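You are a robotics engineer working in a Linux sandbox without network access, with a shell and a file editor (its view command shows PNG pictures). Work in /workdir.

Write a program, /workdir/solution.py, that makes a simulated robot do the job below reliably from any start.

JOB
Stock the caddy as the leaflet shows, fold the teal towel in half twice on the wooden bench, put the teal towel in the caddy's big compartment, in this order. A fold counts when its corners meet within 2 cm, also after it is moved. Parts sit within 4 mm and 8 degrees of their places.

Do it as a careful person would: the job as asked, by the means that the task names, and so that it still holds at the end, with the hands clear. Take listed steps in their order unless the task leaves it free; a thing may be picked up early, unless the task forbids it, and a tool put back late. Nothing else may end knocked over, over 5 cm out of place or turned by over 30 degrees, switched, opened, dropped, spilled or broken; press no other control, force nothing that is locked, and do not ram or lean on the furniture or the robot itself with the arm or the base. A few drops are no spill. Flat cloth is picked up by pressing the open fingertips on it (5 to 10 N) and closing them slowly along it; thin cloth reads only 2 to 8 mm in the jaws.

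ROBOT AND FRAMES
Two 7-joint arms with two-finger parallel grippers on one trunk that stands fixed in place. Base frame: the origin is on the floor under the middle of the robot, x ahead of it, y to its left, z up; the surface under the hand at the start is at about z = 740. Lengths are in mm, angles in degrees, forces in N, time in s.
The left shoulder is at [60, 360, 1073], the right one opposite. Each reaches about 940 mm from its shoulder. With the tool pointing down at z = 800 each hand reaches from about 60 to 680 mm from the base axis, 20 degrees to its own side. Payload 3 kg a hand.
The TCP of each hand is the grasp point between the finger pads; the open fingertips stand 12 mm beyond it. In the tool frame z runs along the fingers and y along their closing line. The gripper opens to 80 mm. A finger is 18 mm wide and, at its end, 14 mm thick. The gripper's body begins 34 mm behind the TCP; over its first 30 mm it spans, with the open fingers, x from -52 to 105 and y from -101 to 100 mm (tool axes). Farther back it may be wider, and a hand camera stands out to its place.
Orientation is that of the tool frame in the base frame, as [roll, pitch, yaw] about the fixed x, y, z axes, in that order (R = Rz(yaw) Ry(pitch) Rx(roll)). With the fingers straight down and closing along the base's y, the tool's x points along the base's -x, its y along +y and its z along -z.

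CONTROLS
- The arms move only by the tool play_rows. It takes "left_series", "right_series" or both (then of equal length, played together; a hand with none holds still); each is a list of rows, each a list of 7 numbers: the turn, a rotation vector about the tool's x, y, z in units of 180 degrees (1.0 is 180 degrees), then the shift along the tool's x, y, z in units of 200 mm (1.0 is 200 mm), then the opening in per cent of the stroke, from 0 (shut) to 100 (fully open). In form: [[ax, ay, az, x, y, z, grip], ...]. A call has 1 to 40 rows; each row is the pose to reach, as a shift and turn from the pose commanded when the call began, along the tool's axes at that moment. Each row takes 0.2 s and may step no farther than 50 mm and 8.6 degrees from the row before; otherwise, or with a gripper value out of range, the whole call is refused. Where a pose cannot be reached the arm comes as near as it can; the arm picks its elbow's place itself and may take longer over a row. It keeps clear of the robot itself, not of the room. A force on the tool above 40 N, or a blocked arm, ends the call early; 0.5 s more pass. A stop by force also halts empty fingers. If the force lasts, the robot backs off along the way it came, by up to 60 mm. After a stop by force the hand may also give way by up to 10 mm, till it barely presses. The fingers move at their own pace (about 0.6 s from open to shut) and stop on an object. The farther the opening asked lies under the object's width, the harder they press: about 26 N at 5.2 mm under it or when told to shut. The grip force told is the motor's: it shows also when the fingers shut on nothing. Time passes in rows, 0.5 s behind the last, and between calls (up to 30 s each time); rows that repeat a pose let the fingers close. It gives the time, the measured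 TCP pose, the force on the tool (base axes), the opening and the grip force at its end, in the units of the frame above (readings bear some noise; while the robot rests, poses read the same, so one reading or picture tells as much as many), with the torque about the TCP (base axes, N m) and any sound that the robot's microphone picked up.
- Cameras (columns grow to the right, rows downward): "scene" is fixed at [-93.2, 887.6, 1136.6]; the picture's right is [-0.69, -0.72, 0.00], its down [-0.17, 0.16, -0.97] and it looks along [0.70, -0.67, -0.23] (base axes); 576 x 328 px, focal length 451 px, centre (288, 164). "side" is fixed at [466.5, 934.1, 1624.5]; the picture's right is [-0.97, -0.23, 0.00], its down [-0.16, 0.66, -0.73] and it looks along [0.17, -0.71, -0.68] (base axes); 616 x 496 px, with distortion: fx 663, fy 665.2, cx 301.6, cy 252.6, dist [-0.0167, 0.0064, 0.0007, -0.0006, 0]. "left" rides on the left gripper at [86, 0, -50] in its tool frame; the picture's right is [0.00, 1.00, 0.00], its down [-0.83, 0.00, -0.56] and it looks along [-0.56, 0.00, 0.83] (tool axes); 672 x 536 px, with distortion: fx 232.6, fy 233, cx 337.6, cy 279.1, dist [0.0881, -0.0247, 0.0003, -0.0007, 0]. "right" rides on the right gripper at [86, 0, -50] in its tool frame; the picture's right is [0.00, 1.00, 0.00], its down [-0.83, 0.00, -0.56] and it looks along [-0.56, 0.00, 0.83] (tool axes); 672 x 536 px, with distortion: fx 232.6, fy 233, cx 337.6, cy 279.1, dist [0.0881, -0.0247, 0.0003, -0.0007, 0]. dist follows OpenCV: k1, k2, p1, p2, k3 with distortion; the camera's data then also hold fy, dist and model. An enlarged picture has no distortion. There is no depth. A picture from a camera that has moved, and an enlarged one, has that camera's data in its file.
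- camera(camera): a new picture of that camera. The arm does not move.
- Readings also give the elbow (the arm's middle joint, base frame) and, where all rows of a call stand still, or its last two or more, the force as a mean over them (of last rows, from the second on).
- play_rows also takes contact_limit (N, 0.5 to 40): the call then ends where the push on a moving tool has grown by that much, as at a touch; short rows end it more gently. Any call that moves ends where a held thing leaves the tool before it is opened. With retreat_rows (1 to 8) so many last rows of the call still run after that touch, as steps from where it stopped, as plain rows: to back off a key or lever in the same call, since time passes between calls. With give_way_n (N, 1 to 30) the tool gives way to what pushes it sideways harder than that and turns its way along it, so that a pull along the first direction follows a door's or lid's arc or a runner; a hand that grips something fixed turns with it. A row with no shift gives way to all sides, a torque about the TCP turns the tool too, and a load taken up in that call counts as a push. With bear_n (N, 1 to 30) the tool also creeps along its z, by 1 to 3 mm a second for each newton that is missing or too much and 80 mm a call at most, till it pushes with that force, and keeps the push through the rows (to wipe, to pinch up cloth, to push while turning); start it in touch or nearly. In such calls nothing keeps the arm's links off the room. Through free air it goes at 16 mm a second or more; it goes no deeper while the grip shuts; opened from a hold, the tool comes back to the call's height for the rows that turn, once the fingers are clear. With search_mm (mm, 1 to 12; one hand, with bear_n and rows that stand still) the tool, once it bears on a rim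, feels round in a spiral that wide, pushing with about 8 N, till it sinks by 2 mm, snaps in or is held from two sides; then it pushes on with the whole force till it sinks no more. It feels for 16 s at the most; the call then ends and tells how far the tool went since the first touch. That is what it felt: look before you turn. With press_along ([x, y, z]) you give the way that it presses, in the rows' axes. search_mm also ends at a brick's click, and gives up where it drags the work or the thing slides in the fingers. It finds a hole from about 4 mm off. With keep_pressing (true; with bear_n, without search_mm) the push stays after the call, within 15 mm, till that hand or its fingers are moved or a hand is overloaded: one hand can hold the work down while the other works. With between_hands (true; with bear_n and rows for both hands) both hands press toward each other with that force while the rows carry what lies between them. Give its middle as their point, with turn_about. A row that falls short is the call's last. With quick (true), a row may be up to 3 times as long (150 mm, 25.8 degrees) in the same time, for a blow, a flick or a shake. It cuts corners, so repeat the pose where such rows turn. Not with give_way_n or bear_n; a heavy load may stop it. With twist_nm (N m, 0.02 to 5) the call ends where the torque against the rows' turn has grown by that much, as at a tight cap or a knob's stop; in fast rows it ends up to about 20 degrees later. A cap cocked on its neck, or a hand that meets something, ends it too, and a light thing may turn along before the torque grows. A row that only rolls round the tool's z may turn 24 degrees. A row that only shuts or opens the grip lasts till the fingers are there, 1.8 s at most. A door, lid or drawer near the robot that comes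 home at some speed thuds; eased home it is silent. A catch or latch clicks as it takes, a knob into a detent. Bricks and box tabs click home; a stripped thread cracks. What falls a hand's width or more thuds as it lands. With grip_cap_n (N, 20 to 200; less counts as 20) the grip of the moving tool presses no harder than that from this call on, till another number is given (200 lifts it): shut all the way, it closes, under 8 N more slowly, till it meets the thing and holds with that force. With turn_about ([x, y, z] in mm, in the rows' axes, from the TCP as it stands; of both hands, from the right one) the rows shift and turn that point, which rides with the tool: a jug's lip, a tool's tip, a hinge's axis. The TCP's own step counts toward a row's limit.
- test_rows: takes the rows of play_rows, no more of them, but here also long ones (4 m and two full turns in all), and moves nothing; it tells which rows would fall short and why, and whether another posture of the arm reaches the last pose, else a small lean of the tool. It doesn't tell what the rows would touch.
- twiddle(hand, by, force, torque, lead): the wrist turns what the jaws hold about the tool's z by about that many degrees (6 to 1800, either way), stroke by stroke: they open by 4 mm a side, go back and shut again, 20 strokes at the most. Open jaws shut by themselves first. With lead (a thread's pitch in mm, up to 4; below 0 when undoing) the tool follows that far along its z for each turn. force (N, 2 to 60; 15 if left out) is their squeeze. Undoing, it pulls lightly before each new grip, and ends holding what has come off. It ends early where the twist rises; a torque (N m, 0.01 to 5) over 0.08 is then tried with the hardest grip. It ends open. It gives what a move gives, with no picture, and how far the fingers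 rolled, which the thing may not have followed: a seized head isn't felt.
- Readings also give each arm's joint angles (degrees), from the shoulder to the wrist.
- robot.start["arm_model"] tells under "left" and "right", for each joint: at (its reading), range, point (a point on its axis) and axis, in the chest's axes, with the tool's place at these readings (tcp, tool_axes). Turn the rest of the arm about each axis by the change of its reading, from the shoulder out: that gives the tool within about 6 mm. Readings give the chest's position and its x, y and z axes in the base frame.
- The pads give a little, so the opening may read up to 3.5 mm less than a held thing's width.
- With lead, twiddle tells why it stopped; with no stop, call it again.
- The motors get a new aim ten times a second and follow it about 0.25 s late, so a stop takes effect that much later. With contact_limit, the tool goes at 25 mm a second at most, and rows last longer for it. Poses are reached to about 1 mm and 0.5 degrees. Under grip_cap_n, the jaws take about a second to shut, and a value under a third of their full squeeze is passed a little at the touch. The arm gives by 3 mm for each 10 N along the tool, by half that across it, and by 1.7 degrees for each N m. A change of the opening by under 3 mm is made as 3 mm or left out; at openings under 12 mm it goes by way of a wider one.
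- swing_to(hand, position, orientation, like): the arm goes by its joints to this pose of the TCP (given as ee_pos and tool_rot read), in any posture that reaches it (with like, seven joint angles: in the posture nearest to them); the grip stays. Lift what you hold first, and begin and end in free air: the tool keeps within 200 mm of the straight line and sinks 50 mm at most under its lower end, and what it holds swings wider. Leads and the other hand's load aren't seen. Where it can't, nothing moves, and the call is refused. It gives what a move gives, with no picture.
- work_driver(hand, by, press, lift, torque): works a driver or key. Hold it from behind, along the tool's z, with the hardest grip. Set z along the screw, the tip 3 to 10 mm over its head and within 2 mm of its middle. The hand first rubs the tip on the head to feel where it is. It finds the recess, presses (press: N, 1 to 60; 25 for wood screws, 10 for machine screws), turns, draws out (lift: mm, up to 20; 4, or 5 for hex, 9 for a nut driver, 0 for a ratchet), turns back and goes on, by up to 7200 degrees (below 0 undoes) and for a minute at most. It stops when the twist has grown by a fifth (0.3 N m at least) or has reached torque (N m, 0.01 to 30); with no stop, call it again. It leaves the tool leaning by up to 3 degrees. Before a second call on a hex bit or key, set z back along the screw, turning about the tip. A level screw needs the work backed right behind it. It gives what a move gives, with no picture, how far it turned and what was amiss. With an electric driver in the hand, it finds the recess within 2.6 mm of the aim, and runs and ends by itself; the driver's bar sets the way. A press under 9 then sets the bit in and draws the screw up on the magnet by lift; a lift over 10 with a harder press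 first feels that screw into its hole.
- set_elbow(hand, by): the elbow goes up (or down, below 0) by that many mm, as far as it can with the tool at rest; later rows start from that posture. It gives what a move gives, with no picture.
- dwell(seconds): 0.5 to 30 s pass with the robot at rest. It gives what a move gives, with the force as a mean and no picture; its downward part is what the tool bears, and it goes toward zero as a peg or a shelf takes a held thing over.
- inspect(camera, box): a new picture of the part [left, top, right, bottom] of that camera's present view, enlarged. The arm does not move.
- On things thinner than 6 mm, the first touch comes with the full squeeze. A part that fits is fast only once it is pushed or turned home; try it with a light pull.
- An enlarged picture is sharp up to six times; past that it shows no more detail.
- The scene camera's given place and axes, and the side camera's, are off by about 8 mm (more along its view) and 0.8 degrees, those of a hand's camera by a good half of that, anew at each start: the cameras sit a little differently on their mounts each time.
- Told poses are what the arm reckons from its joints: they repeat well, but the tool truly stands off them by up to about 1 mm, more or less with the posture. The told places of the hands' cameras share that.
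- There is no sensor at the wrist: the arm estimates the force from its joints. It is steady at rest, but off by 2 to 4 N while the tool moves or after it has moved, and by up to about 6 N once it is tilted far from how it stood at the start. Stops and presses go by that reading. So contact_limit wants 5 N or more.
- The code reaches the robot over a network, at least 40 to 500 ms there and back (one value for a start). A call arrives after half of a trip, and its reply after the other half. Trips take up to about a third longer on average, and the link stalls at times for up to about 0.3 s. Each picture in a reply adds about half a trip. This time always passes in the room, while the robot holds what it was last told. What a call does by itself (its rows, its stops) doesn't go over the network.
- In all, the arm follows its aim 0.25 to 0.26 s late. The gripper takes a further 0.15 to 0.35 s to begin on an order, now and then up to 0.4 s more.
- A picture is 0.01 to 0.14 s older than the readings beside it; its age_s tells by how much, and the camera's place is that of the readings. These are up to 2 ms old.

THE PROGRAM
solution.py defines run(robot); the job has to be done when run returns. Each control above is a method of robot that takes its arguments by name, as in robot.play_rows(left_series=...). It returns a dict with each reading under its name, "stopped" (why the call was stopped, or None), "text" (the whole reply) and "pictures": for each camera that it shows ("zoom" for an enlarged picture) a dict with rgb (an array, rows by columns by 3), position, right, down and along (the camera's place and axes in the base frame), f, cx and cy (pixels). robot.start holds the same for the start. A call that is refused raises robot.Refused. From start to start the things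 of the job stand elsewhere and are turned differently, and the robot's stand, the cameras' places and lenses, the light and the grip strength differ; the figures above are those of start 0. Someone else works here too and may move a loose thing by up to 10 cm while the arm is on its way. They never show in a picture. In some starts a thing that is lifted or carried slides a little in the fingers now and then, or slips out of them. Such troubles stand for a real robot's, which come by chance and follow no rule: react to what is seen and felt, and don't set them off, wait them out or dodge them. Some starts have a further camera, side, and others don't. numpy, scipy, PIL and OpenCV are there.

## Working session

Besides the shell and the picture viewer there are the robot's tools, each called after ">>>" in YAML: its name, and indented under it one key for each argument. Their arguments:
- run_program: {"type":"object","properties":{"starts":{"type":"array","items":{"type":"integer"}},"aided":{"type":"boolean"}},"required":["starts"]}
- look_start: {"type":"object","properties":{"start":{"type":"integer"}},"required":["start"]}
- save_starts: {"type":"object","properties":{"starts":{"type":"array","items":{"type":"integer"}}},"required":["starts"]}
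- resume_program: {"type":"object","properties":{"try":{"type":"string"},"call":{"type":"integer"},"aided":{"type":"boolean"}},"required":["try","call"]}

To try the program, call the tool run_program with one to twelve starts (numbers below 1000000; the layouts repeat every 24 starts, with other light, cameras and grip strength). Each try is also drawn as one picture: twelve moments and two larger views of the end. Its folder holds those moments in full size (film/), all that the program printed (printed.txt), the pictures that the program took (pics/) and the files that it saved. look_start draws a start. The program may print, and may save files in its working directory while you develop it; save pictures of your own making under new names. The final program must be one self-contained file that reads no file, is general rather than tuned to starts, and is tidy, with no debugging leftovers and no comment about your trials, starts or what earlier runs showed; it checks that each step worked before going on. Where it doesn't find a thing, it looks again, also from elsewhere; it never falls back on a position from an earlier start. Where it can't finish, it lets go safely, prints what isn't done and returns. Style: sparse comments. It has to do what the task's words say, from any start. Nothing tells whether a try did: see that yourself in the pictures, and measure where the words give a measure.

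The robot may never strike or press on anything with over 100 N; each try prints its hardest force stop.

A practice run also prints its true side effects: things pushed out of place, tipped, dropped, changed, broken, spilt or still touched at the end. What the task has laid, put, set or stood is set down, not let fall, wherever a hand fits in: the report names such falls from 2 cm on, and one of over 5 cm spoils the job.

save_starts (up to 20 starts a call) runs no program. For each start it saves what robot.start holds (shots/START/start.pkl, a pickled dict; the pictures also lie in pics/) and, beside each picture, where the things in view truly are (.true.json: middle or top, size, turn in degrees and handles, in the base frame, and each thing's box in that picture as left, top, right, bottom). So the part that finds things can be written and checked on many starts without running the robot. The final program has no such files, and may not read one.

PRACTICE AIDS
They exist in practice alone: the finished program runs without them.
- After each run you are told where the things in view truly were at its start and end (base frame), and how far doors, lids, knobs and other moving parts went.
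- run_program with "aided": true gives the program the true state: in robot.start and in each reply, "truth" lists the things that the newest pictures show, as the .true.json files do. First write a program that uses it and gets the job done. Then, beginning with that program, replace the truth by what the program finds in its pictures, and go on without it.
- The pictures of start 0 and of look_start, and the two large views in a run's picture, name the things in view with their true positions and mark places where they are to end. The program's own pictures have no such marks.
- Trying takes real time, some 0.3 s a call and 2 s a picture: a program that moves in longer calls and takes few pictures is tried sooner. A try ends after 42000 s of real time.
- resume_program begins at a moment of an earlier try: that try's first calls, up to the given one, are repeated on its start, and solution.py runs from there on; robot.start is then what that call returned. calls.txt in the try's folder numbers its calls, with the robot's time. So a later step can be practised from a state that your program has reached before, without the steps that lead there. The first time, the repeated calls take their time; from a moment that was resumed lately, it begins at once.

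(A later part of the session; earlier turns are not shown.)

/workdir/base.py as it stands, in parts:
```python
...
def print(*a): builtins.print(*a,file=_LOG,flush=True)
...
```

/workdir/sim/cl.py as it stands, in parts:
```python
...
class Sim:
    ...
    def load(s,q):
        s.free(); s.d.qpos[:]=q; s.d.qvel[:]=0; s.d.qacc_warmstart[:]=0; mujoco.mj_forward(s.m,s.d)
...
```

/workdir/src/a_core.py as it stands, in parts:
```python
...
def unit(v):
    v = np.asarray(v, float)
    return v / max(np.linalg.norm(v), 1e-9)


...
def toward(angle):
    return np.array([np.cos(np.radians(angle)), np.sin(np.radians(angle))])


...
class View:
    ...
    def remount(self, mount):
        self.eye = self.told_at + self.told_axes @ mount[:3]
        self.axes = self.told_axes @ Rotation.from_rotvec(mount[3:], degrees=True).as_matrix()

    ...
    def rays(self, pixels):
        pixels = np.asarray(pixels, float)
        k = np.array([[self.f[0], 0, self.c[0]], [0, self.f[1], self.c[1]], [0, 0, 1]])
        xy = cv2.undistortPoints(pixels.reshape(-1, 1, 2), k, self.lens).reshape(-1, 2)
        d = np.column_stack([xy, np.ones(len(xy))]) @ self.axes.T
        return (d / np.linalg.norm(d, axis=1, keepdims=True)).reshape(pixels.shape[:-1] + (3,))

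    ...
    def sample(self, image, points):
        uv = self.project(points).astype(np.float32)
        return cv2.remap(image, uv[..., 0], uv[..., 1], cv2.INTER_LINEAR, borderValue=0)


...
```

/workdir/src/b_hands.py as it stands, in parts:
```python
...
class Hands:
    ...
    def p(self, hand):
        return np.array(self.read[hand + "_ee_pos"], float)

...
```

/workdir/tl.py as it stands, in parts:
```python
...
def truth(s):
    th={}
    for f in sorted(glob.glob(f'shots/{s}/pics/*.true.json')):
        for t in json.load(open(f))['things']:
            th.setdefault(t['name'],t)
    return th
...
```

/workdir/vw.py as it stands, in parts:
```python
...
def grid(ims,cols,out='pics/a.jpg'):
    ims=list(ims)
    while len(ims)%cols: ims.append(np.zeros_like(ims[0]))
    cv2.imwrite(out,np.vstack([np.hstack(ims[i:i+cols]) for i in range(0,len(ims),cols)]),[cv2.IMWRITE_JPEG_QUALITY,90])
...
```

```bash
cd /workdir && cat dev.py build.sh && for f in lq2.py lq3.py lq4.py lq5.py lq6.py lq7.py; do echo "#### $f"; cat $f; done
```

```text
# ---------------------------------------------------------------- DEV ONLY
import time as _time
_LOG = open("log.txt", "w")
def _fmt(w):
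    if isinstance(w, (np.ndarray, list, tuple)):
        try:
            a = np.array(w, float)
            return str(np.round(a, 1 if np.abs(a).max() < 100 else 0).tolist()).replace(".0,", ",").replace(".0]", "]").replace(" ", "")
        except Exception:
            return str(w)
    return "%.1f" % w if isinstance(w, (float, np.floating)) else str(w)
class Spy:
    me = None
    def __init__(s, robot):
        s._r = robot; s.start = robot.start; s.Refused = robot.Refused; s.n = 0; s.t = robot.start.get("t", 0)
        s.truth = {t["name"]: t for t in robot.start.get("truth", [])}; Spy.me = s
    def __getattr__(s, k):
        f = getattr(s._r, k)
        def call(**kw):
            r = f(**kw); s.n += 1; s.t = r.get("t", s.t)
            if k in ("camera", "inspect"):
                for t in r.get("truth", []):
                    s.truth[t["name"]] = t
                    if t["name"] == "teal towel" and DEV_TOWEL:
                        note("  TRUTH", kw["camera"], t["own_corners"], "top", t["top_z"], "open", str(t["lies_open"]))
            return r
        return call
DEV_TOWEL = True
def note(*words):
    s = Spy.me
    print("%3d %5.1f" % (s.n, s.t) if s else "", *map(_fmt, words), file=_LOG, flush=True)
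#!/bin/bash
# build.sh [probe.py] : src + dev + probe -> solution.py ; build.sh final : src only
if [ "$1" = final ]; then cat src/*.py > solution.py; else cat src/*.py dev.py $1 > solution.py; fi
python3 -m py_compile solution.py
#### lq2.py

def slanted(azimuth, pitch, camera):
    """Fingers toward `azimuth`, `pitch` below level, one above the other; camera on their left (1) or right (-1)."""
    z = np.array([*toward(azimuth) * np.cos(np.radians(pitch)), -np.sin(np.radians(pitch))])
    x = at(toward(azimuth + 90 * camera), 0)
    return np.column_stack([x, np.cross(z, x), z])

def corners_true(h, cam=RIGHT):
    h.robot.camera(camera=cam)
    return np.array(h.robot.truth["teal towel"]["own_corners"])

def slide(h, hand, a, b, R, turn=0.0, opening=0.0, level=BENCH_Z):
    h.go(hand, To(at(a, level + 60), R, opening))
    h.go(hand, To(at(a, level + 17)), step=22)
    down = [float(v) for v in -R[2]]
    h.go(hand, To(), To(), To(), bear_n=6, press_along=down)
    now = h.now(hand)
    h.go(hand, To(at(b, now.p[2]), about("z", turn) @ R), step=10, turn=4, bear_n=6, press_along=down)
    note("slid", h.p(hand), h.read[hand + "_ft_force"])
    h.rise(hand, level + 60)

def top_view(h, xy, z=980):
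    p = at(xy, z)
    h.rise(RIGHT, 850)
    h.go(RIGHT, To(p, leaning(RIGHT, p, tool(0, -25)), OPEN))
    return h.look(RIGHT)

def gaps(cs):
    note("GAPS", sorted(round(dist(cs[i, :2], cs[j, :2])) for i in range(4) for j in range(i)))

def spread(h, xy, way, start=0.0, push=6):
    """Presses both fingertips on the cloth and opens them along `way`; the rear one stays where it is."""
    R = tool(wrap(2 * (heading(way) + 90)) / 2)
    h.go(RIGHT, To(at(xy, BENCH_Z + 60), R, start))
    h.go(RIGHT, To(at(xy, BENCH_Z + 20)), step=22)
    down = [float(v) for v in -R[2]]
    h.go(RIGHT, To(), To(), To(), To(), bear_n=push, press_along=down)
    p = h.now(RIGHT).p
    h.go(RIGHT, *[To(p + at(way, 0) * (g - start) / 2, grip=g) for g in np.linspace(start, OPEN, 9)], To(), To(), bear_n=push, press_along=down)
    note("spread", h.p(RIGHT), h.width(RIGHT))
    h.rise(RIGHT, 810)
#### lq3.py

def swing(h, hand, p, R, like):
    h.read = h.robot.swing_to(hand=hand, position=[float(v) for v in p], orientation=Rotation.from_matrix(R).as_euler("xyz", True).tolist(), like=like)

def in_tool(h, hand):
    cs = np.array(h.robot.truth["teal towel"]["own_corners"]); c = cs[np.argmin(np.linalg.norm(cs - h.p(hand), axis=1))]
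    note("corner in", hand, (c - h.p(hand)) @ h.R(hand), h.width(hand))

def hand_over(h, H, yaw=105):
    RR = tool(yaw, 35); RL = tool(yaw, -58)
    h.go(RIGHT, To(h.p(RIGHT) + [0, 0, 15]), To(H, RR), step=30)
    g = H + RR @ [-25, 0, -6]
    swing(h, LEFT, g - RL[:, 2] * 130 + [0, 0, 40], RL, [20, 40, 5, 100, 90, 40, 48])
    h.go(LEFT, To(g - RL[:, 2] * 90, RL, 70))
    h.look(LEFT)
    h.go(LEFT, To(g), step=20)
    note("left holds", h.set_grip(LEFT, 0))
    h.set_grip(RIGHT, 60)
    h.go(RIGHT, To(H - RR[:, 2] * 60))

def pair(p, a, span, tl, tr, drop=0, roll=0):
    p = np.array(p, float); Q = Rotation.from_rotvec(at(toward(a), 0) * roll, degrees=True).as_matrix()
    return To(p, tool(min(a, -75) + 180, -tl)), To(p + at(toward(a), 0) * span - [0, 0, drop], Q @ tool(a + 180, tr))

def both(h, *pairs, **kw):
    return h.move({LEFT: [p[0] for p in pairs], RIGHT: [p[1] for p in pairs]}, **kw)

def held(hand, a, tip, lean=45):
    """The hand at its corner of an edge that runs toward `a`; tip 0: cloth straight down, 90: level, ahead."""
    R = tool(a + 180, -lean) if hand == LEFT else tool(a, -lean)
    return Rotation.from_rotvec(at(toward(a), 0) * tip, degrees=True).as_matrix() @ R

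def edge(p, a, span, tip, lean=45):
    p = np.array(p, float)
    return To(p, held(LEFT, a, tip, lean)), To(p + at(toward(a), 0) * span, held(RIGHT, a, tip, lean))

def pat(h, xy, R, opening=0.0, push=7, then=None):
    h.go(RIGHT, To(at(xy, BENCH_Z + 70), R, opening))
    h.go(RIGHT, To(at(xy, BENCH_Z + 21)), step=12)
    down = [float(v) for v in -R[2]]
    h.go(RIGHT, To(), To(), To(), To(), bear_n=push, press_along=down)
    if then:
        h.go(RIGHT, *[To(grip=g) for g in np.linspace(opening, then, 6)], To(), bear_n=push, press_along=down)
    note("pat", h.p(RIGHT))
    h.rise(RIGHT, 810)

def regrip(h, lean=27):
    p = h.p(RIGHT); R = h.R(RIGHT); out = R[:, 0]
    h.go(RIGHT, To(p + [0, 0, 8]), To(grip=50), To(), To(), To(), To(p + [0, 0, 10] + out * 27, tool(heading(-out), lean)), To(), step=12)
    h.set_grip(RIGHT, 0)
    h.look(RIGHT); in_tool(h, RIGHT)
#### lq4.py

def quad(o):
    box = cv2.boxPoints(cv2.minAreaRect(o.points.astype(np.float32)))
    cs = o.corners()
    out = []
    for b in box:
        c = min(cs, key=lambda c: dist(c["tip"], b))
        out.append(c["tip"] if dist(c["tip"], b) < 25 else b)
    return np.array(out, float)

def strip(h, c0, at_=(130, 160), z=960):
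    o = towel_outline(top_view(h, c0 + at_, z), Plan(c0 - 60, c0 + [450, 400]))
    q = quad(o); q = q[np.argsort(q[:, 1])]
    r, l = q[:2], q[2:]; r = r[np.argsort(r[:, 0])]; l = l[np.argsort(l[:, 0])]
    note("right end", r, "left end", l)
    return r, l

def rolled(angle):
    return about("x", angle) @ tool(0)
#### lq5.py

def press(h, xy, yaw, opening, push=7):
    R = leaning(RIGHT, at(xy, 755), tool(yaw))
    h.rise(RIGHT, 830)
    h.go(RIGHT, To(at(xy, 850), R, opening))
    h.go(RIGHT, To(at(xy, BENCH_Z + 19)), step=22)
    h.go(RIGHT, To(), To(), To(), bear_n=push, press_along=[float(v) for v in -R[2]])

def shove(h, *ways, push=7, step=18):
    now = h.now(RIGHT)
    h.go(RIGHT, *[To(at(xy, now.p[2]), tool(yaw)) for xy, yaw in ways], step=step, turn=6, bear_n=push, press_along=[float(v) for v in -now.R[2]])
    note("shoved", h.p(RIGHT))

def survey(h, c0):
    o = towel_outline(top_view(h, c0 + [170, 150], 1010), Plan(c0 - 60, c0 + [480, 420]))
    note("area", round(o.area / 295 ** 2, 2), [(c["tip"].round().tolist(), round(c["score"], 1)) for c in o.corners() if c["score"] > 0])
    return o
#### lq6.py

def tip_at(xy, z, a):
    R = rolled(a); return To(at(xy, z) - 12 * R[:, 2], R)

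def take_end(h, S):
    g = tip_at(S, 742, 45); R = g.R
    h.rise(RIGHT, 830)
    h.go(RIGHT, To(g.p - R[:, 2] * 60 + [0, 0, 20], R, 70), To(g.p - R[:, 2] * 30))
    h.go(RIGHT, g, step=12)
    note("holds", h.set_grip(RIGHT, 0))

def carry_over(h, S, T, top):
    w = lambda k, z, a: tip_at(S + (T - S) * k, 743 + z * top, a)
    h.go(RIGHT, w(0.03, 0.3, 38), w(0.2, 0.8, 20), w(0.5, 1, -5), w(0.72, 0.8, -18), w(0.92, 0.4, -20), tip_at(T, 754, -18), step=20)
    h.look(RIGHT)
    h.set_grip(RIGHT, 60)
    h.go(RIGHT, To(h.p(RIGHT) + [0, 10, 50]), step=15)

def true_corners(h):
    return np.array(h.robot.truth["teal towel"]["own_corners"])[:, :2]
#### lq7.py

def slide_to(h, P, Q, turn, opening=76):
    yaw = wrap(2 * (-turn / 2)) / 2
    press(h, P, -turn / 2, opening)
    shove(h, (Q, turn / 2), (Q, turn / 2))

def edge_tool(hand, tip):
    return about("y", -tip) @ (tool(-90, 10) if hand == LEFT else tool(90))

def tips(pl, pr, z, tip, grip=None, back=0):
    return {k: To(at(p, z) - (12 + back) * edge_tool(k, tip)[:, 2], edge_tool(k, tip), grip) for k, p in ((LEFT, pl), (RIGHT, pr))}

def together(h, *ways, **kw):
    return h.move({k: [w[k] for w in ways] for k in SHOULDER}, **kw)
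```

```bash
cd /workdir && for f in q7.py q10.py q12.py q13.py sv.py vw.py tl.py ik.py t_a.py; do echo "#### $f"; cat $f; done; ls runs/038_start9 runs/038_start9/pics; cat runs/038_start9/log.txt
```

```text
#### q7.py
def run(robot):
    robot = Spy(robot); h = Hands(robot)
    c0 = np.array([525., -415.]); x0, y0 = c0
    r, l = strip(h, c0)
    mid = (r.mean(0) + l.mean(0)) / 2; half = dist(r.mean(0), mid)
    over = 27
    slide(h, RIGHT, mid, np.array([x0 + 110, y0 - over + half]), tool(0), turn=90 - heading(l.mean(0) - mid), opening=76, level=744)
    r, l = strip(h, c0, (130, 100))
    R = rolled(45); x = r[0, 0] * 0.56 + r[1, 0] * 0.44
    g = np.array([x, y0 - 1, 743]) - 12 * R[:, 2]
    h.go(RIGHT, To(g - R[:, 2] * 60 + [0, 0, 20], R, 70), To(g - R[:, 2] * 30))
    h.go(RIGHT, To(g), step=12)
    h.look(RIGHT)
    note("holds", h.set_grip(RIGHT, 0), h.read["right_ft_force"])
    h.look(RIGHT)
    inset = y0 - 1 - r[:, 1].mean()
    T = l[0] * 0.56 + l[1] * 0.44 - [0, inset]; S = np.array([x, y0 - 1])
    def tip(xy, z, a):
        R = rolled(a); return To(at(xy, z) - 12 * R[:, 2], R)
    h.go(RIGHT, tip(S + (T - S) * 0.03, 775, 40), tip(S + (T - S) * 0.2, 830, 25), tip(S + (T - S) * 0.5, 855, 0), tip(S + (T - S) * 0.72, 835, -15), step=20)
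    h.look(RIGHT); robot.camera(camera="side")
    h.go(RIGHT, tip(S + (T - S) * 0.92, 790, -18), tip(T, 756, -18), step=15)
    h.look(RIGHT); robot.camera(camera="side")
    h.set_grip(RIGHT, 60)
    h.look(RIGHT)
    h.go(RIGHT, To(h.p(RIGHT) + [0, 10, 50]), step=15)
    top_view(h, c0 + [110, 200], 900); gaps(np.array(robot.truth["teal towel"]["own_corners"]))
#### q10.py
def run(robot):
    robot = Spy(robot); h = Hands(robot)
    b = robot.truth["wooden bench"]["top"]; c0 = np.array([b[0] - 405, b[1] - 615]); x0, y0 = c0
    o = survey(h, c0); c = o.corners()[0]
    X = min(x0 + 200, 750)
    press(h, c["tip"] + 58 * c["inward"], heading(-c["inward"]) % 360, 66)
    shove(h, ([X, y0 + 170], 90), ([X, y0 + 24], 90), ([X, y0 + 24], 90))
    robot.camera(camera=RIGHT)
    shove(h, ([X, y0 + 300], 90))
    A = np.array([X, y0 + 358])
    o = survey(h, c0)
    for side in (1, -1):
        if side == 1:
            P = np.array([X - 38, y0 + 165]); press(h, P, 0 + 90 - 90, 76) if 0 else press(h, P, 0, 76)
            shove(h, ([X - 20, y0 + 190], -90), ([X - 20, y0 + 24], -90), ([X - 20, y0 + 24], -90))
            robot.camera(camera="scene")
            shove(h, ([X - 20, y0 + 250], -90))
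        else:
            press(h, np.array([X - 20, y0 + 150]), -90, 76)
            shove(h, ([X - 20, y0 + 160], 0), ([X - 10, y0 + 160], 90), ([X - 10, y0 + 30], 90), ([X - 10, y0 + 30], 90))
            robot.camera(camera=RIGHT)
            shove(h, ([X - 10, y0 + 260], 90))
        o = survey(h, c0)
#### q12.py
def run(robot):
    robot = Spy(robot); h = Hands(robot)
    c0 = np.array([525., -615.]); x0, y0 = c0
    h.look(RIGHT); c = true_corners(h); mid = c.mean(0)
    turn = -(wrap(4 * heading(c[1] - c[0] + c[2] - c[3])) / 4)
    slide_to(h, mid, np.array([x0 - 27 + 146, y0 + 185]), turn)
    survey(h, c0); c = true_corners(h); c = c[np.argsort(c[:, 0])[:2]]; R, L = c[np.argsort(c[:, 1])]
    pl, pr = np.array([x0 - 1, L[1] - 22]), np.array([x0 - 1, R[1] + 22]); inset = np.array([x0 - 1 - L[0], x0 - 1 - R[0]]); note(L, R)
    w = tips(pl, pr, 742, 40, 70, 130)
    swing(h, LEFT, w[LEFT].p + [0, 0, 40], w[LEFT].R, [65, 62, -20, 85, -50, 10, 18])
    together(h, w, tips(pl, pr, 742, 40, 70, 35))
    together(h, tips(pl, pr, 742, 40, 70), step=12)
    note(h.read["left_joint angles"], h.read["right_joint angles"])
    together(h, *[tips(pl, pr, 742, 40, 0)] * 3); note("held", h.width(LEFT), h.width(RIGHT))
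    h.look(LEFT); h.look(RIGHT)
    yl = pl[1]; span = 291.5 - 44
    w = lambda x, z, tip: tips([x0 + x, yl], [x0 + x, yl - span], z, tip)
    together(h, w(-5, 790, 35), w(-10, 900, 25), w(-20, 1030, 15), w(-70, 1020, 15), w(-70, 885, 15), w(30, 880, 20), w(140, 875, 35), step=30)
    note(h.read["left_joint angles"], h.read["right_joint angles"]); h.look(LEFT)
    together(h, w(120, 835, 30), w(90, 810, 25), step=20)
    h.look(LEFT); h.look(RIGHT)
    cs = np.array(robot.truth["teal towel"]["own_corners"]); c = cs[np.argsort(cs[:, 2])[:2], :2]; R, L = c[np.argsort(c[:, 1])]
    u = unit(R - L); v = leftward(u); m = (L + R) / 2
    pl = m - u * span / 2 + v * (inset[0] + 3); pr = m + u * span / 2 + v * (inset[1] + 3)
    together(h, tips(pl + v * 18, pr + v * 18, 778, 28), tips(pl, pr, 752, 30), step=15)
    h.look(LEFT)
    together(h, *[tips(pl, pr, 752, 30, 60)] * 3, tips(pl, pr, 762, 30, 60, 50), step=20)
    h.go(LEFT, To([x0 - 60, y0 + 520, 1030]))
    survey(h, c0); gaps(true_corners(h))
#### q13.py
def aimed(target, yaw, tilt, far):
    R = tool(yaw, tilt)
    return To(np.array(target) - R @ (far * np.array([-0.56, 0, 0.83]) + CAMERA_AT), R, OPEN)

def run(robot):
    robot = Spy(robot); h = Hands(robot)
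    views = [(0, -15, 380), (50, 5, 440), (0, 15, 500), (-50, 5, 440), (-85, -25, 360)]
    for yaw, tilt, far in views:
        h.move({LEFT: [aimed([770, 220, 740], -yaw - 20, tilt, far)], RIGHT: [aimed([750, -300, 740], yaw + 20, tilt, far)]})
        note(h.p(LEFT), h.p(RIGHT))
        h.look(LEFT); h.look(RIGHT)
    h.move({RIGHT: [To([500, -400, 1060], tool(0))], LEFT: [To([600, 220, 1060], tool(0))]})
    for name, far in (("grey caddy", 300), ("red brush", 260)):
        c = np.array(robot.truth[name]["centre"]) + [90 * (far < 300), 0, 0]
        h.go(LEFT, aimed(c, -15, -12, far))
        v = h.look(LEFT)
        u = v.project(c)
        robot.inspect(camera=LEFT, box=[int(u[0] - 170), int(u[1] - 150), int(u[0] + 170), int(u[1] + 150)])
#### sv.py
# sv.py n [cx cy r] : last n pictures of newest run(s); hand cameras as top-down views
exec(open('/workdir/vw.py').read())
import subprocess,os
n=int(sys.argv[1]); cols=int(sys.argv[2]); S=int(os.environ.get('S',400)); pat=os.environ.get('P','.')
from tl import truth
ims=[]
for d in (os.environ.get('D') or subprocess.getoutput('./last.sh')).split():
    s=int(d.split('start')[1])%24; b=truth(s)['wooden bench']['top']; c=(b[0]-405+150,b[1]-615+190)
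    fs=[f for f in sorted(glob.glob(d+'/pics/*.png')) if '/000_' not in f and re.search(pat,os.path.basename(f))][-n:]
    for f in fs:
        v=load(f)
        if 'side' in f or 'scene' in f:
            u,w=v.project([c[0]-30,c[1],830]).astype(int); r=120; big=cv2.copyMakeBorder(v.rgb,r,r,r,r,0); u=np.clip(u,0,v.rgb.shape[1]); w=np.clip(w,0,v.rgb.shape[0])
            im=cv2.resize(big[w:w+2*r,u:u+2*r,::-1],(S,S),interpolation=cv2.INTER_CUBIC)
        elif v.axes[2,2]>-0.6 or v.eye[2]<900 or "left" in f or os.environ.get('RAW'): im=cv2.resize(v.rgb[:,68:604,::-1],(S,S),interpolation=cv2.INTER_AREA)
        else: im=cv2.resize(topdown(v,c,260,1.0)[0][::-1,::-1],(S,S),interpolation=cv2.INTER_AREA)
        im=np.ascontiguousarray(im); cv2.putText(im,d.split('start')[1]+' '+os.path.basename(f)[:-4],(4,16),0,0.55,(0,0,255),2); ims.append(im)
    for k in range(n-len(fs)): ims.append(np.zeros((S,S,3),np.uint8))
grid(ims,cols)
#### vw.py
import glob,json,re,sys
exec("".join(open(f).read() for f in sorted(glob.glob('/workdir/src/*.py'))))
def load(png,mount=None):
    d=json.load(open(png[:-4]+'.json')); d['rgb']=cv2.imread(png)[:,:,::-1]; return View(d,mount)
def grid(ims,cols,out='pics/a.jpg'):
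    ims=list(ims)
    while len(ims)%cols: ims.append(np.zeros_like(ims[0]))
    cv2.imwrite(out,np.vstack([np.hstack(ims[i:i+cols]) for i in range(0,len(ims),cols)]),[cv2.IMWRITE_JPEG_QUALITY,90])
def topdown(v,c,r,pitch=1.0,z=742):
    pl=Plan(np.array(c[:2])-r,np.array(c[:2])+r,pitch); im=pl.draw(v,v.rgb,z)[:,:,::-1].copy()
    return im,(lambda p:tuple(int(round(x)) for x in ((np.array(p[:2])-pl.low)/pitch)[::-1]))
#### tl.py
import json,glob,pickle,sys
import numpy as np
def truth(s):
    th={}
    for f in sorted(glob.glob(f'shots/{s}/pics/*.true.json')):
        for t in json.load(open(f))['things']:
            th.setdefault(t['name'],t)
    return th
if __name__=='__main__':
  for s in range(24):
    d=pickle.load(open(f'shots/{s}/start.pkl','rb'))
    print('==',s,list(d['pictures']),d['left_ee_pos'],d['left_tool_rot'],d['right_ee_pos'],d['right_tool_rot'],d['chest position'], 'scene',d['pictures']['scene']['position'], d['pictures']['left']['rgb'].shape, d['pictures']['left']['f'])
    for n,t in sorted(truth(s).items()):
        print('   ',n,{k:v for k,v in t.items() if k not in('name','box','corners','foot_top_z')})
#### ik.py
import pickle
exec(open('/workdir/vw.py').read())
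_d=pickle.load(open('/workdir/shots/0/start.pkl','rb'))
class Arm:
    def __init__(s,hand):
        m=_d['arm_model'][hand]; s.at=np.array(m['at']); s.rng=np.array(m['range']); s.pt=np.array(m['point'])+[0,0,1073]; s.ax=np.array(m['axis']); s.ax/=np.linalg.norm(s.ax,axis=1)[:,None]
        s.tcp=np.array(m['tcp'])+[0,0,1073]; s.R0=Rotation.from_matrix(np.array(m['tool_axes']).T).as_matrix(); s.hand=hand
    def fk(s,q):
        R=np.eye(3); t=np.zeros(3); P=[];A=[]
        for i in range(7):
            p=R@s.pt[i]+t; a=R@s.ax[i]; P.append(p); A.append(a)
            Q=Rotation.from_rotvec(a*np.radians(q[i]-s.at[i])).as_matrix(); R=Q@R; t=Q@(t-p)+p
        return R@s.tcp+t,R@s.R0,np.array(P),np.array(A)
    def step(s,q,p,R,iters=30,null=0.0):
        q=q.copy(); mid=s.rng.mean(1); half=(s.rng[:,1]-s.rng[:,0])/2
        for k in range(iters):
            p0,R0,P,A=s.fk(q); e=np.r_[(p-p0)/300,Rotation.from_matrix(R@R0.T).as_rotvec()]
            J=np.vstack([np.cross(A,p0-P).T/300,A.T]); u=(q-mid)/half
            W=np.diag(1/(1+50*np.abs(u)**12)); Ji=W@J.T@np.linalg.inv(J@W@J.T+1e-4*np.eye(6))
            dq=Ji@e
            if null and k<iters-5: dq+=(np.eye(7)-Ji@J)@(-null*u**7)
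            dq*=min(1,0.3/max(np.abs(dq).max(),1e-9)); q=np.clip(q+np.degrees(dq),s.rng[:,0],s.rng[:,1])
            if not null and np.abs(e).max()<2e-4: break
        p0,R0,_,_=s.fk(q); return q,dist(p0,p)+3*turn_between(R0,R)
    def follow(s,q,ways,null=0.05):
        p0,R0,_,_=s.fk(q); a=To(p0,R0,0); worst=1e9; err=0
        for p,R in ways:
            b=To(p,R,0); n=int(max(dist(a.p,b.p)/60,turn_between(a.R,b.R)/12))+1
            for i in range(1,n+1):
                w=between(a,b,i/n); q,e=s.step(q,w.p,w.R,9,null); err=max(err,e); worst=min(worst,s.margin(q))
            a=b
        return q,worst,err
    def margin(s,q): return np.minimum(q-s.rng[:,0],s.rng[:,1]-q).min()
ARM={h:Arm(h) for h in SHOULDER}
def flat_tool(azimuth, pitch, camera):
    z = np.array([*toward(azimuth) * np.cos(np.radians(pitch)), -np.sin(np.radians(pitch))])
    x = at(toward(azimuth + 90 * camera), 0)
    return np.column_stack([x, np.cross(z, x), z])
#### t_a.py
exec(open('vw.py').read())
from tl import truth
import pickle
for s in range(24):
    t=truth(s); b=t['wooden bench']['top']; c0=np.array([b[0]-405,b[1]-615]); c=t['grey caddy']; k=t["caddy's big compartment"]['top']
    d=pickle.load(open(f'shots/{s}/start.pkl','rb'))
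    print(s,'c0',c0,'caddy',c['centre'][:2],c['yaw'],'comp',k[:2],'rel',(np.array(k[:2])-c0),'dR %d dL %d'%(dist(k[:2],SHOULDER[RIGHT][:2]),dist(k[:2],SHOULDER[LEFT][:2])),'towel',np.array(t['teal towel']['centre'][:2])-c0, 'side' in d['pictures'], d['chest position'])
runs/038_start9:
calls.txt
film
film.png
log.txt
pics
printed.txt
solution.py

runs/038_start9/pics:
000_left.json
000_left.png
000_right.json
000_right.png
000_scene.json
000_scene.png
000_side.json
000_side.png
002_left.json
002_left.png
003_right.json
003_right.png
006_left.json
006_left.png
007_right.json
007_right.png
009_left.json
009_left.png
010_right.json
010_right.png
013_left.json
013_left.png
014_right.json
014_right.png
016_left.json
016_left.png
017_right.json
017_right.png
021_left.json
021_left.png
022_zoom.json
022_zoom.png
025_left.json
025_left.png
026_zoom.json
026_zoom.png
  1   2.6 [719,240,1030] [699,-317,1030]
  2   2.6   TRUTH left [[775,-280,741],[816,-344,756],[765,-334,781],[689,-170,741]] top 793.0 open 0.28
  3   2.6   TRUTH right [[775,-280,741],[816,-344,756],[765,-334,781],[689,-170,741]] top 793.0 open 0.28
  4   6.4 [706,395,1039] [687,-477,1040]
  5   6.4   TRUTH left [[775,-280,741],[816,-344,756],[765,-334,781],[689,-170,741]] top 793.0 open 0.28
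  6   6.4   TRUTH right [[775,-280,741],[816,-344,756],[765,-334,781],[689,-170,741]] top 793.0 open 0.28
  7   9.3 [505,315,1043] [485,-395,1042]
  8   9.3   TRUTH left [[775,-280,741],[816,-344,756],[765,-334,781],[689,-170,741]] top 793.0 open 0.28
  9   9.3   TRUTH right [[775,-280,741],[816,-344,756],[765,-334,781],[689,-170,741]] top 793.0 open 0.28
 10  13.0 [607,126,1040] [588,-207,1040]
 11  13.0   TRUTH left [[775,-280,741],[816,-344,756],[765,-334,781],[689,-170,741]] top 793.0 open 0.28
 12  13.0   TRUTH right [[775,-280,741],[816,-344,756],[765,-334,781],[689,-170,741]] top 793.0 open 0.28
 13  16.0 [770,220,1013] [750,-300,1014]
 14  16.0   TRUTH left [[775,-280,741],[816,-344,756],[765,-334,781],[689,-170,741]] top 793.0 open 0.28
 15  16.0   TRUTH right [[775,-280,741],[816,-344,756],[765,-334,781],[689,-170,741]] top 793.0 open 0.28
 18  22.4   TRUTH left [[775,-280,741],[816,-344,756],[765,-334,781],[689,-170,741]] top 793.0 open 0.28
 19  22.4   TRUTH left [[775,-280,741],[816,-344,756],[765,-334,781],[689,-170,741]] top 793.0 open 0.28
 21  26.0   TRUTH left [[775,-280,741],[816,-344,756],[765,-334,781],[689,-170,741]] top 793.0 open 0.28
 22  26.0   TRUTH left [[775,-280,741],[816,-344,756],[765,-334,781],[689,-170,741]] top 793.0 open 0.28
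```

```bash
cd /workdir && python3 -c "
import json
t=json.load(open('shots/9/pics/000_scene.true.json'))
print(json.dumps(t)[:6000])
"; ls shots/9 shots/9/pics; cat runs/038_start9/pics/$(ls runs/038_start9/pics | grep json | tail -3 | head -1) | head -c 1500
```

```text
{"time_s": 0.0, "things": [{"name": "grey caddy", "centre": [795.0, 101.0, 762.0], "size": [290.0, 270.0, 45.0], "yaw": -110.0, "tilt": 0, "foot_top_z": [740.0, 785.0], "box": [198, 154, 359, 237]}, {"name": "green brush", "centre": [702.0, 425.0, 758.0], "size": [21.0, 21.0, 154.0], "yaw": -90.0, "tilt": 90, "foot_top_z": [748.0, 769.0], "box": [177, 246, 244, 284]}, {"name": "red brush", "centre": [702.0, 385.0, 758.0], "size": [21.0, 21.0, 154.0], "yaw": -90.0, "tilt": 90, "foot_top_z": [748.0, 769.0], "box": [193, 237, 259, 273]}, {"name": "yellow brush", "centre": [702.0, 345.0, 758.0], "size": [21.0, 21.0, 154.0], "yaw": -90.0, "tilt": 90, "foot_top_z": [748.0, 769.0], "box": [208, 229, 272, 262]}, {"name": "orange bottle", "centre": [916.0, 526.0, 801.0], "size": [36.0, 35.0, 122.0], "yaw": 66.0, "tilt": 0, "foot_top_z": [740.0, 862.0], "box": [72, 199, 100, 263]}, {"name": "blue bottle", "centre": [908.0, 351.0, 805.0], "size": [36.0, 35.0, 122.0], "yaw": -90.0, "tilt": 0, "foot_top_z": [744.0, 866.0], "box": [153, 168, 174, 223]}, {"name": "purple jar", "centre": [834.0, 349.0, 768.0], "size": [44.0, 43.0, 48.0], "yaw": -90.0, "tilt": 0, "foot_top_z": [744.0, 792.0], "box": [177, 206, 200, 236]}, {"name": "pink jar", "centre": [834.0, 421.0, 768.0], "size": [44.0, 43.0, 48.0], "yaw": -90.0, "tilt": 0, "foot_top_z": [744.0, 792.0], "box": [148, 220, 173, 252]}, {"name": "teal towel", "centre": [753.0, -281.0, 761.0], "corners": [[756.0, -371.0, 767.0], [830.0, -253.0, 741.0], [689.0, -170.0, 741.0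], [675.0, -289.0, 785.0]], "top_z": 793.0, "own_corners": [[775.0, -280.0, 741.0], [816.0, -344.0, 756.0], [765.0, -334.0, 781.0], [689.0, -170.0, 741.0]], "lies_open": 0.28, "box": [336, 133, 391, 171]}, {"name": "wooden bench", "top": [980.0, 150.0, 740.0], "size": [1230.0, 810.0], "yaw": -90.0}, {"name": "caddy's big compartment", "top": [780.0, 144.0, 744.0], "size": [214.0, 208.0], "yaw": -110.0}, {"name": "white drying tray", "centre": [780.0, 385.0, 749.0], "size": [130.0, 330.0, 19.0], "yaw": -90.0, "tilt": 0, "foot_top_z": [740.0, 759.0], "box": [116, 211, 282, 297]}]}
shots/9:
pics
start.pkl

shots/9/pics:
000_left.json
000_left.png
000_left.true.json
000_right.json
000_right.png
000_right.true.json
000_scene.json
000_scene.png
000_scene.true.json
000_side.json
000_side.png
000_side.true.json
{"position": [685.6, 130.9, 1042.1], "right": [0.2607, 0.9655, -0.0007], "down": [0.8907, -0.2403, 0.386], "along": [0.3724, -0.1013, -0.9225], "f": 430.4, "cx": 336.5, "cy": 274.1, "age_s": 0.035}
```

```bash
cd /workdir && python3 -c "
exec(open('vw.py').read())
ims=[cv2.imread(f'runs/038_start{s}/pics/'+sorted(f for f in __import__('os').listdir(f'runs/038_start{s}/pics') if f.endswith('zoom.png'))[k]) for s in (0,9,15,20) for k in (0,)]
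grid(ims,2)
"
```

```text
(no output)
```

View /workdir/pics/a.jpg

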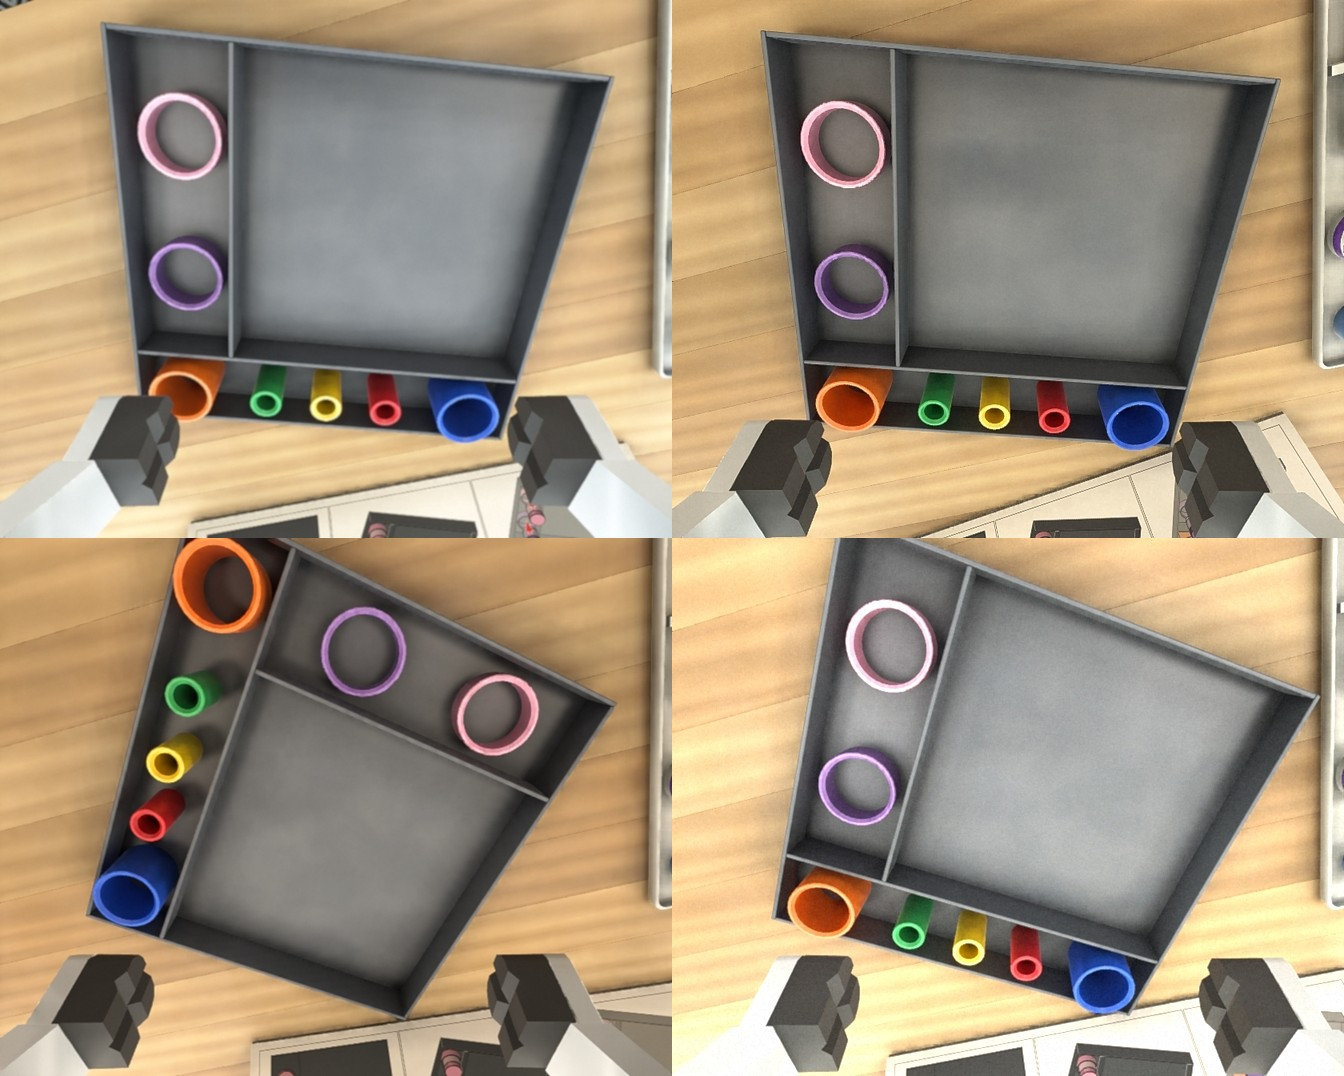

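```bash
cd /workdir && python3 -c "
exec(open('vw.py').read())
ims=[cv2.imread(f'runs/038_start{s}/pics/'+sorted(f for f in __import__('os').listdir(f'runs/038_start{s}/pics') if f.endswith('zoom.png'))[k]) for s in (0,9,15,20) for k in (1,)]
grid(ims,2)
import pickle
d=pickle.load(open('shots/0/start.pkl','rb')); print(d['arm_model']['left'])
"
```

```text
{'at': [-48.22, -22.36, -0.35, 141.36, -0.14, 60.98, -48.53], 'range': [[-164.0, 164.0], [-99.0, 99.0], [-164.0, 164.0], [6.0, 174.0], [-164.0, 164.0], [-33.0, 179.0], [-209.0, 119.0]], 'point': [[60.0, 360.0, 0.0], [60.0, 360.0, 0.0], [-20.1, 270.4, 292.3], [30.4, 327.6, 323.6], [279.4, 609.1, 209.6], [279.4, 609.1, 209.6], [337.8, 675.0, 102.6]], 'axis': [[0.0, 0.0, -1.0], [-0.7457, 0.6663, 0.0], [0.2534, 0.2836, -0.9248], [-0.7495, 0.662, -0.0023], [-0.5798, -0.6548, 0.4849], [-0.7487, 0.6629, -0.0002], [-0.0004, -0.0001, 1.0]], 'slides': [False, False, False, False, False, False, False], 'tcp': [337.8, 675.0, 2.6], 'tool_axes': [[-1.0, 0.0008, -0.0004], [0.0008, 1.0, 0.0001], [0.0004, 0.0001, -1.0]]}
```

View /workdir/pics/a.jpg

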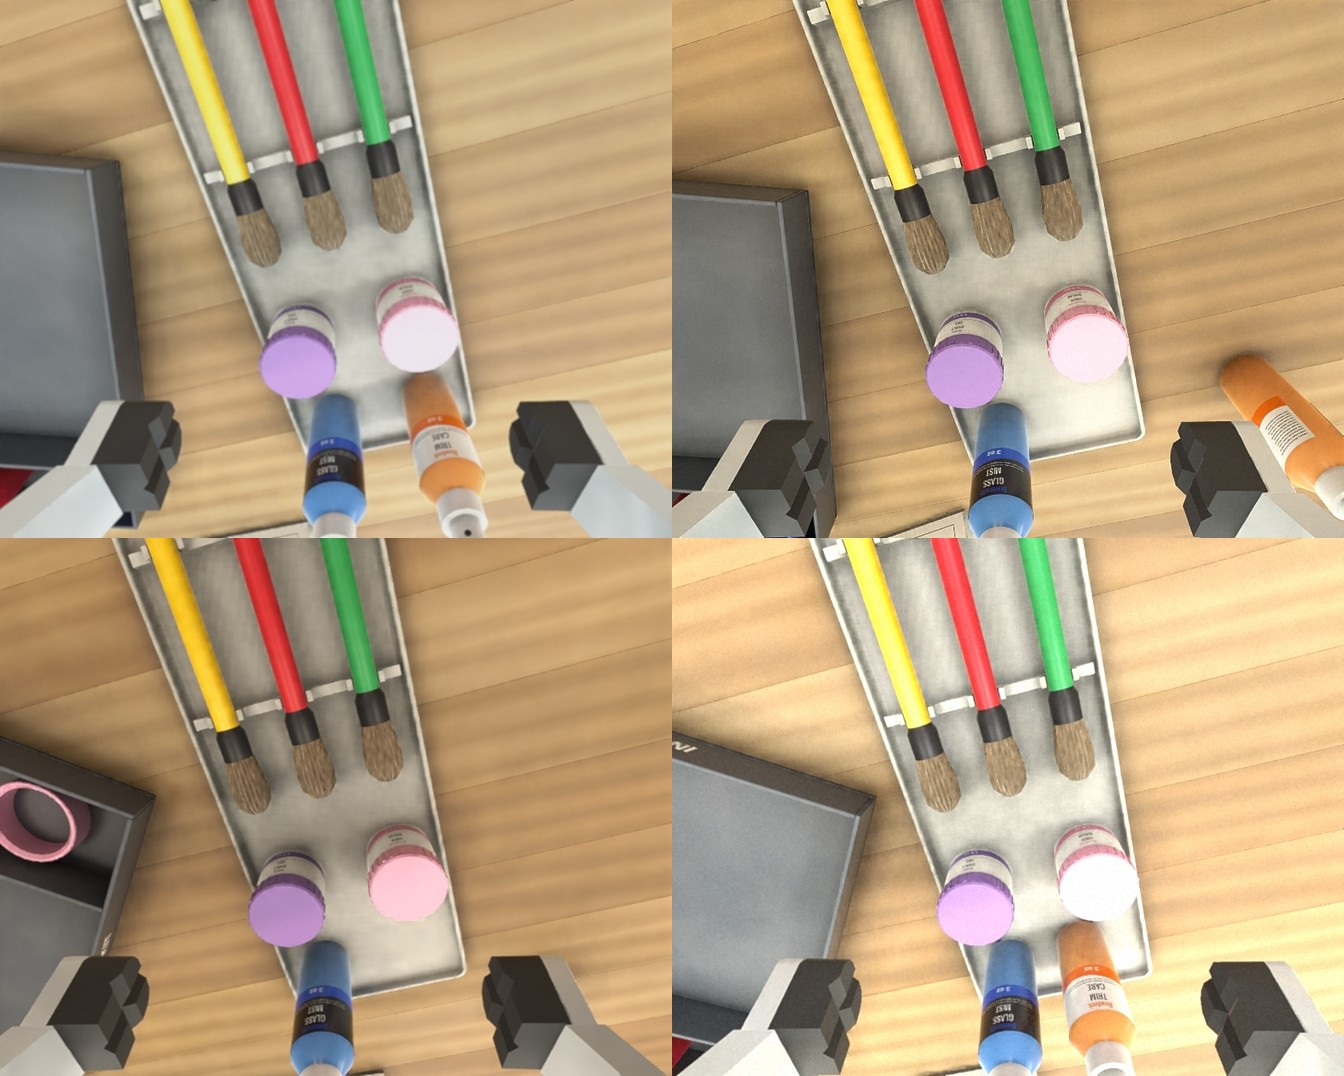

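```bash
cd /workdir && cat > src/b_mount.py <<'EOF'


# ---------------------------------------------------------------- how a hand's camera really sits

def features(view):
    grey = cv2.createCLAHE(2.0, (6, 6)).apply(cv2.cvtColor(view.rgb, cv2.COLOR_RGB2GRAY))
    points, marks = cv2.SIFT_create(2500, contrastThreshold=0.02).detectAndCompute(grey, None)
    if marks is None:
        return np.zeros((0, 2)), np.zeros((0, 128), np.float32)
    return np.array([p.pt for p in points]) - 0.25, np.sqrt(marks / marks.sum(1, keepdims=True))


def ray_miss(a, rays_a, b, rays_b):
    """By what angle (mrad) pairs of rays miss each other."""
    base = unit(b.eye - a.eye)
    na, nb = np.cross(base, rays_a), np.cross(base, rays_b)
    return 1000 * (na * rays_b).sum(-1) / np.sqrt((na * na).sum(-1) + (nb * nb).sum(-1))


def find_mount(views):
    """The mount's error that makes rays to the same features meet, and how many features agree with it."""
    for view in views:
        view.remount(np.zeros(6))
    found = [features(view) for view in views]
    pairs = []
    for i, a in enumerate(views):
        for j, b in enumerate(views[:i]):
            if min(len(found[i][0]), len(found[j][0])) < 10:
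                continue
            near = cv2.BFMatcher().knnMatch(found[i][1], found[j][1], k=2)
            index = np.array([(m.queryIdx, m.trainIdx) for m, n in near if m.distance < 0.8 * n.distance]).reshape(-1, 2)
            pa, pb = found[i][0][index[:, 0].astype(int)], found[j][0][index[:, 1].astype(int)]
            moved = np.linalg.norm(pa - pb, axis=1) > 6
            if moved.any():
                ra, rb = a.rays(pa[moved]), b.rays(pb[moved])
                good = np.abs(ray_miss(a, ra, b, rb)) < 50
                pairs.append((a, ra[good] @ a.axes, b, rb[good] @ b.axes))

    def misses(mount):
        for view in views:
            view.remount(mount)
        prior = mount / [5, 5, 5, 0.5, 0.5, 0.5]
        return np.concatenate([ray_miss(a, ra @ a.axes.T, b, rb @ b.axes.T) for a, ra, b, rb in pairs] + [prior])

    mount = np.zeros(6)
    for scale in (12.0, 4.0, 1.5):
        mount = least_squares(misses, mount, loss="cauchy", f_scale=scale, x_scale=[5, 5, 5, 0.5, 0.5, 0.5]).x
    return mount, int((np.abs(misses(mount)) < 3).sum())
EOF
cat > t_cal.py <<'EOF'
exec(open('vw.py').read())
import time
np.set_printoptions(precision=2,suppress=True)
for s in (0,9,15,20):
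  for hand in ('left','right'):
    fs=sorted(glob.glob(f'runs/038_start{s}/pics/*_{hand}.png'))
    vs=[load(f) for f in fs]
    t=time.time(); m,n=find_mount(vs[1:6]); print(s,hand,m,n,round(time.time()-t,1))
    m,n=find_mount(vs); print('      all ',m,n)
    m,n=find_mount(vs[0:4]); print('      0-3 ',m,n)
EOF
python3 t_cal.py
```

```text
0 left [-2.14  1.87 -6.61 -0.6   0.24 -0.25] 477 1.4
      all  [-1.9   1.73 -2.53 -0.6   0.18 -0.08] 926
      0-3  [-2.24  2.82 -2.82 -0.47  0.11  0.03] 176
0 right [ 0.59  4.25  2.93 -0.61 -0.28  0.14] 96 1.9
      all  [ 0.64  4.56 -4.22 -0.58 -0.32  0.23] 180
      0-3  [-0.35  5.43  0.83 -0.58 -0.16  0.06] 86
9 left [ 1.95 -0.56 -1.58  0.21  0.04 -0.11] 387 1.4
      all  [ 0.87 -0.3   1.42  0.26  0.15 -0.22] 903
      0-3  [ 1.46 -0.75  1.46  0.28  0.07 -0.24] 210
9 right [ 1.86  4.04 -4.01 -0.37  0.14 -0.45] 68 1.3
      all  [  2.39   4.23 -11.93  -0.43   0.05  -0.26] 128
      0-3  [ 7.32  2.87 -7.75 -0.42 -0.07 -0.53] 65
15 left [ 5.39 -1.24  0.15 -0.04  0.28 -0.16] 349 1.2
      all  [ 5.55 -1.53  1.68 -0.05  0.24 -0.03] 692
      0-3  [ 5.11 -0.62 -1.52 -0.06  0.23  0.03] 118
15 right [-3.72 -2.08  6.49  0.06  0.29  0.31] 164 1.2
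      all  [-3.82 -1.91  1.85  0.08  0.27  0.37] 289
      0-3  [-3.19 -2.16 -0.25 -0.01  0.22  0.38] 158
20 left [-5.38 -0.55  1.76  0.3   0.04 -0.26] 447 1.2
      all  [-5.64 -0.13  0.67  0.34  0.09 -0.39] 981
      0-3  [-5.24 -1.52  0.5   0.23  0.11 -0.4 ] 175
20 right [-1.03 -0.71  8.24  0.24 -0.22 -0.19] 154 1.4
      all  [-0.65 -1.87 11.33  0.22 -0.2  -0.28] 317
      0-3  [-0.99 -0.54 12.65  0.37 -0.16 -0.3 ] 123
```

```bash
cd /workdir && cat > t_cad.py <<'EOF'
exec(open('vw.py').read())
from tl import truth
s=15
fs=sorted(glob.glob(f'runs/038_start{s}/pics/*_left.png')); m,n=find_mount([load(f) for f in fs])
c=truth(s)['grey caddy']; print(c)
ims=[]
z=load(sorted(glob.glob(f'runs/038_start{s}/pics/*_zoom.png'))[0],m)
for v,h in ((z,785),(z,800),(z,765),(load(fs[5],m),800)):
    g=np.stack(np.meshgrid(np.arange(-160,160,.5),np.arange(160,-160,-.5)),-1)
    P=np.array(c['centre'][:2])+g[...,:1]*toward(c['yaw'])+g[...,1:]*toward(c['yaw']+90)
    im=v.sample(v.rgb,np.dstack([P,np.full(P.shape[:2],h)]))[:,:,::-1].copy()
    for k in range(-150,151,50):
        cv2.line(im,(320+2*k,0),(320+2*k,640),(255,255,255),1); cv2.line(im,(0,320+2*k),(640,320+2*k),(255,255,255),1)
    ims.append(im)
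grid(ims,2)
for n in ['grey caddy','red brush','blue bottle','pink jar','white drying tray']:
    print(n,{tuple(truth(s)[n]['size']) for s in range(24) if n in truth(s)})
print({n for s in range(24) for n in truth(s)})
EOF
python3 t_cad.py
```

```text
{'name': 'grey caddy', 'centre': [738.0, -65.0, 762.0], 'size': [290.0, 270.0, 45.0], 'yaw': 142.0, 'tilt': 0, 'foot_top_z': [740.0, 785.0], 'box': [-42, 324, 79, 441]}
grey caddy {(290.0, 270.0, 45.0)}
red brush {(21.0, 21.0, 154.0)}
blue bottle {(36.0, 35.0, 122.0)}
pink jar {(44.0, 43.0, 48.0)}
white drying tray {(130.0, 330.0, 19.0)}
{'teal towel', 'purple jar', 'white drying tray', 'pink jar', 'red brush', 'orange bottle', 'yellow brush', 'green brush', 'grey caddy', 'wooden bench', 'blue bottle', "caddy's big compartment"}
```

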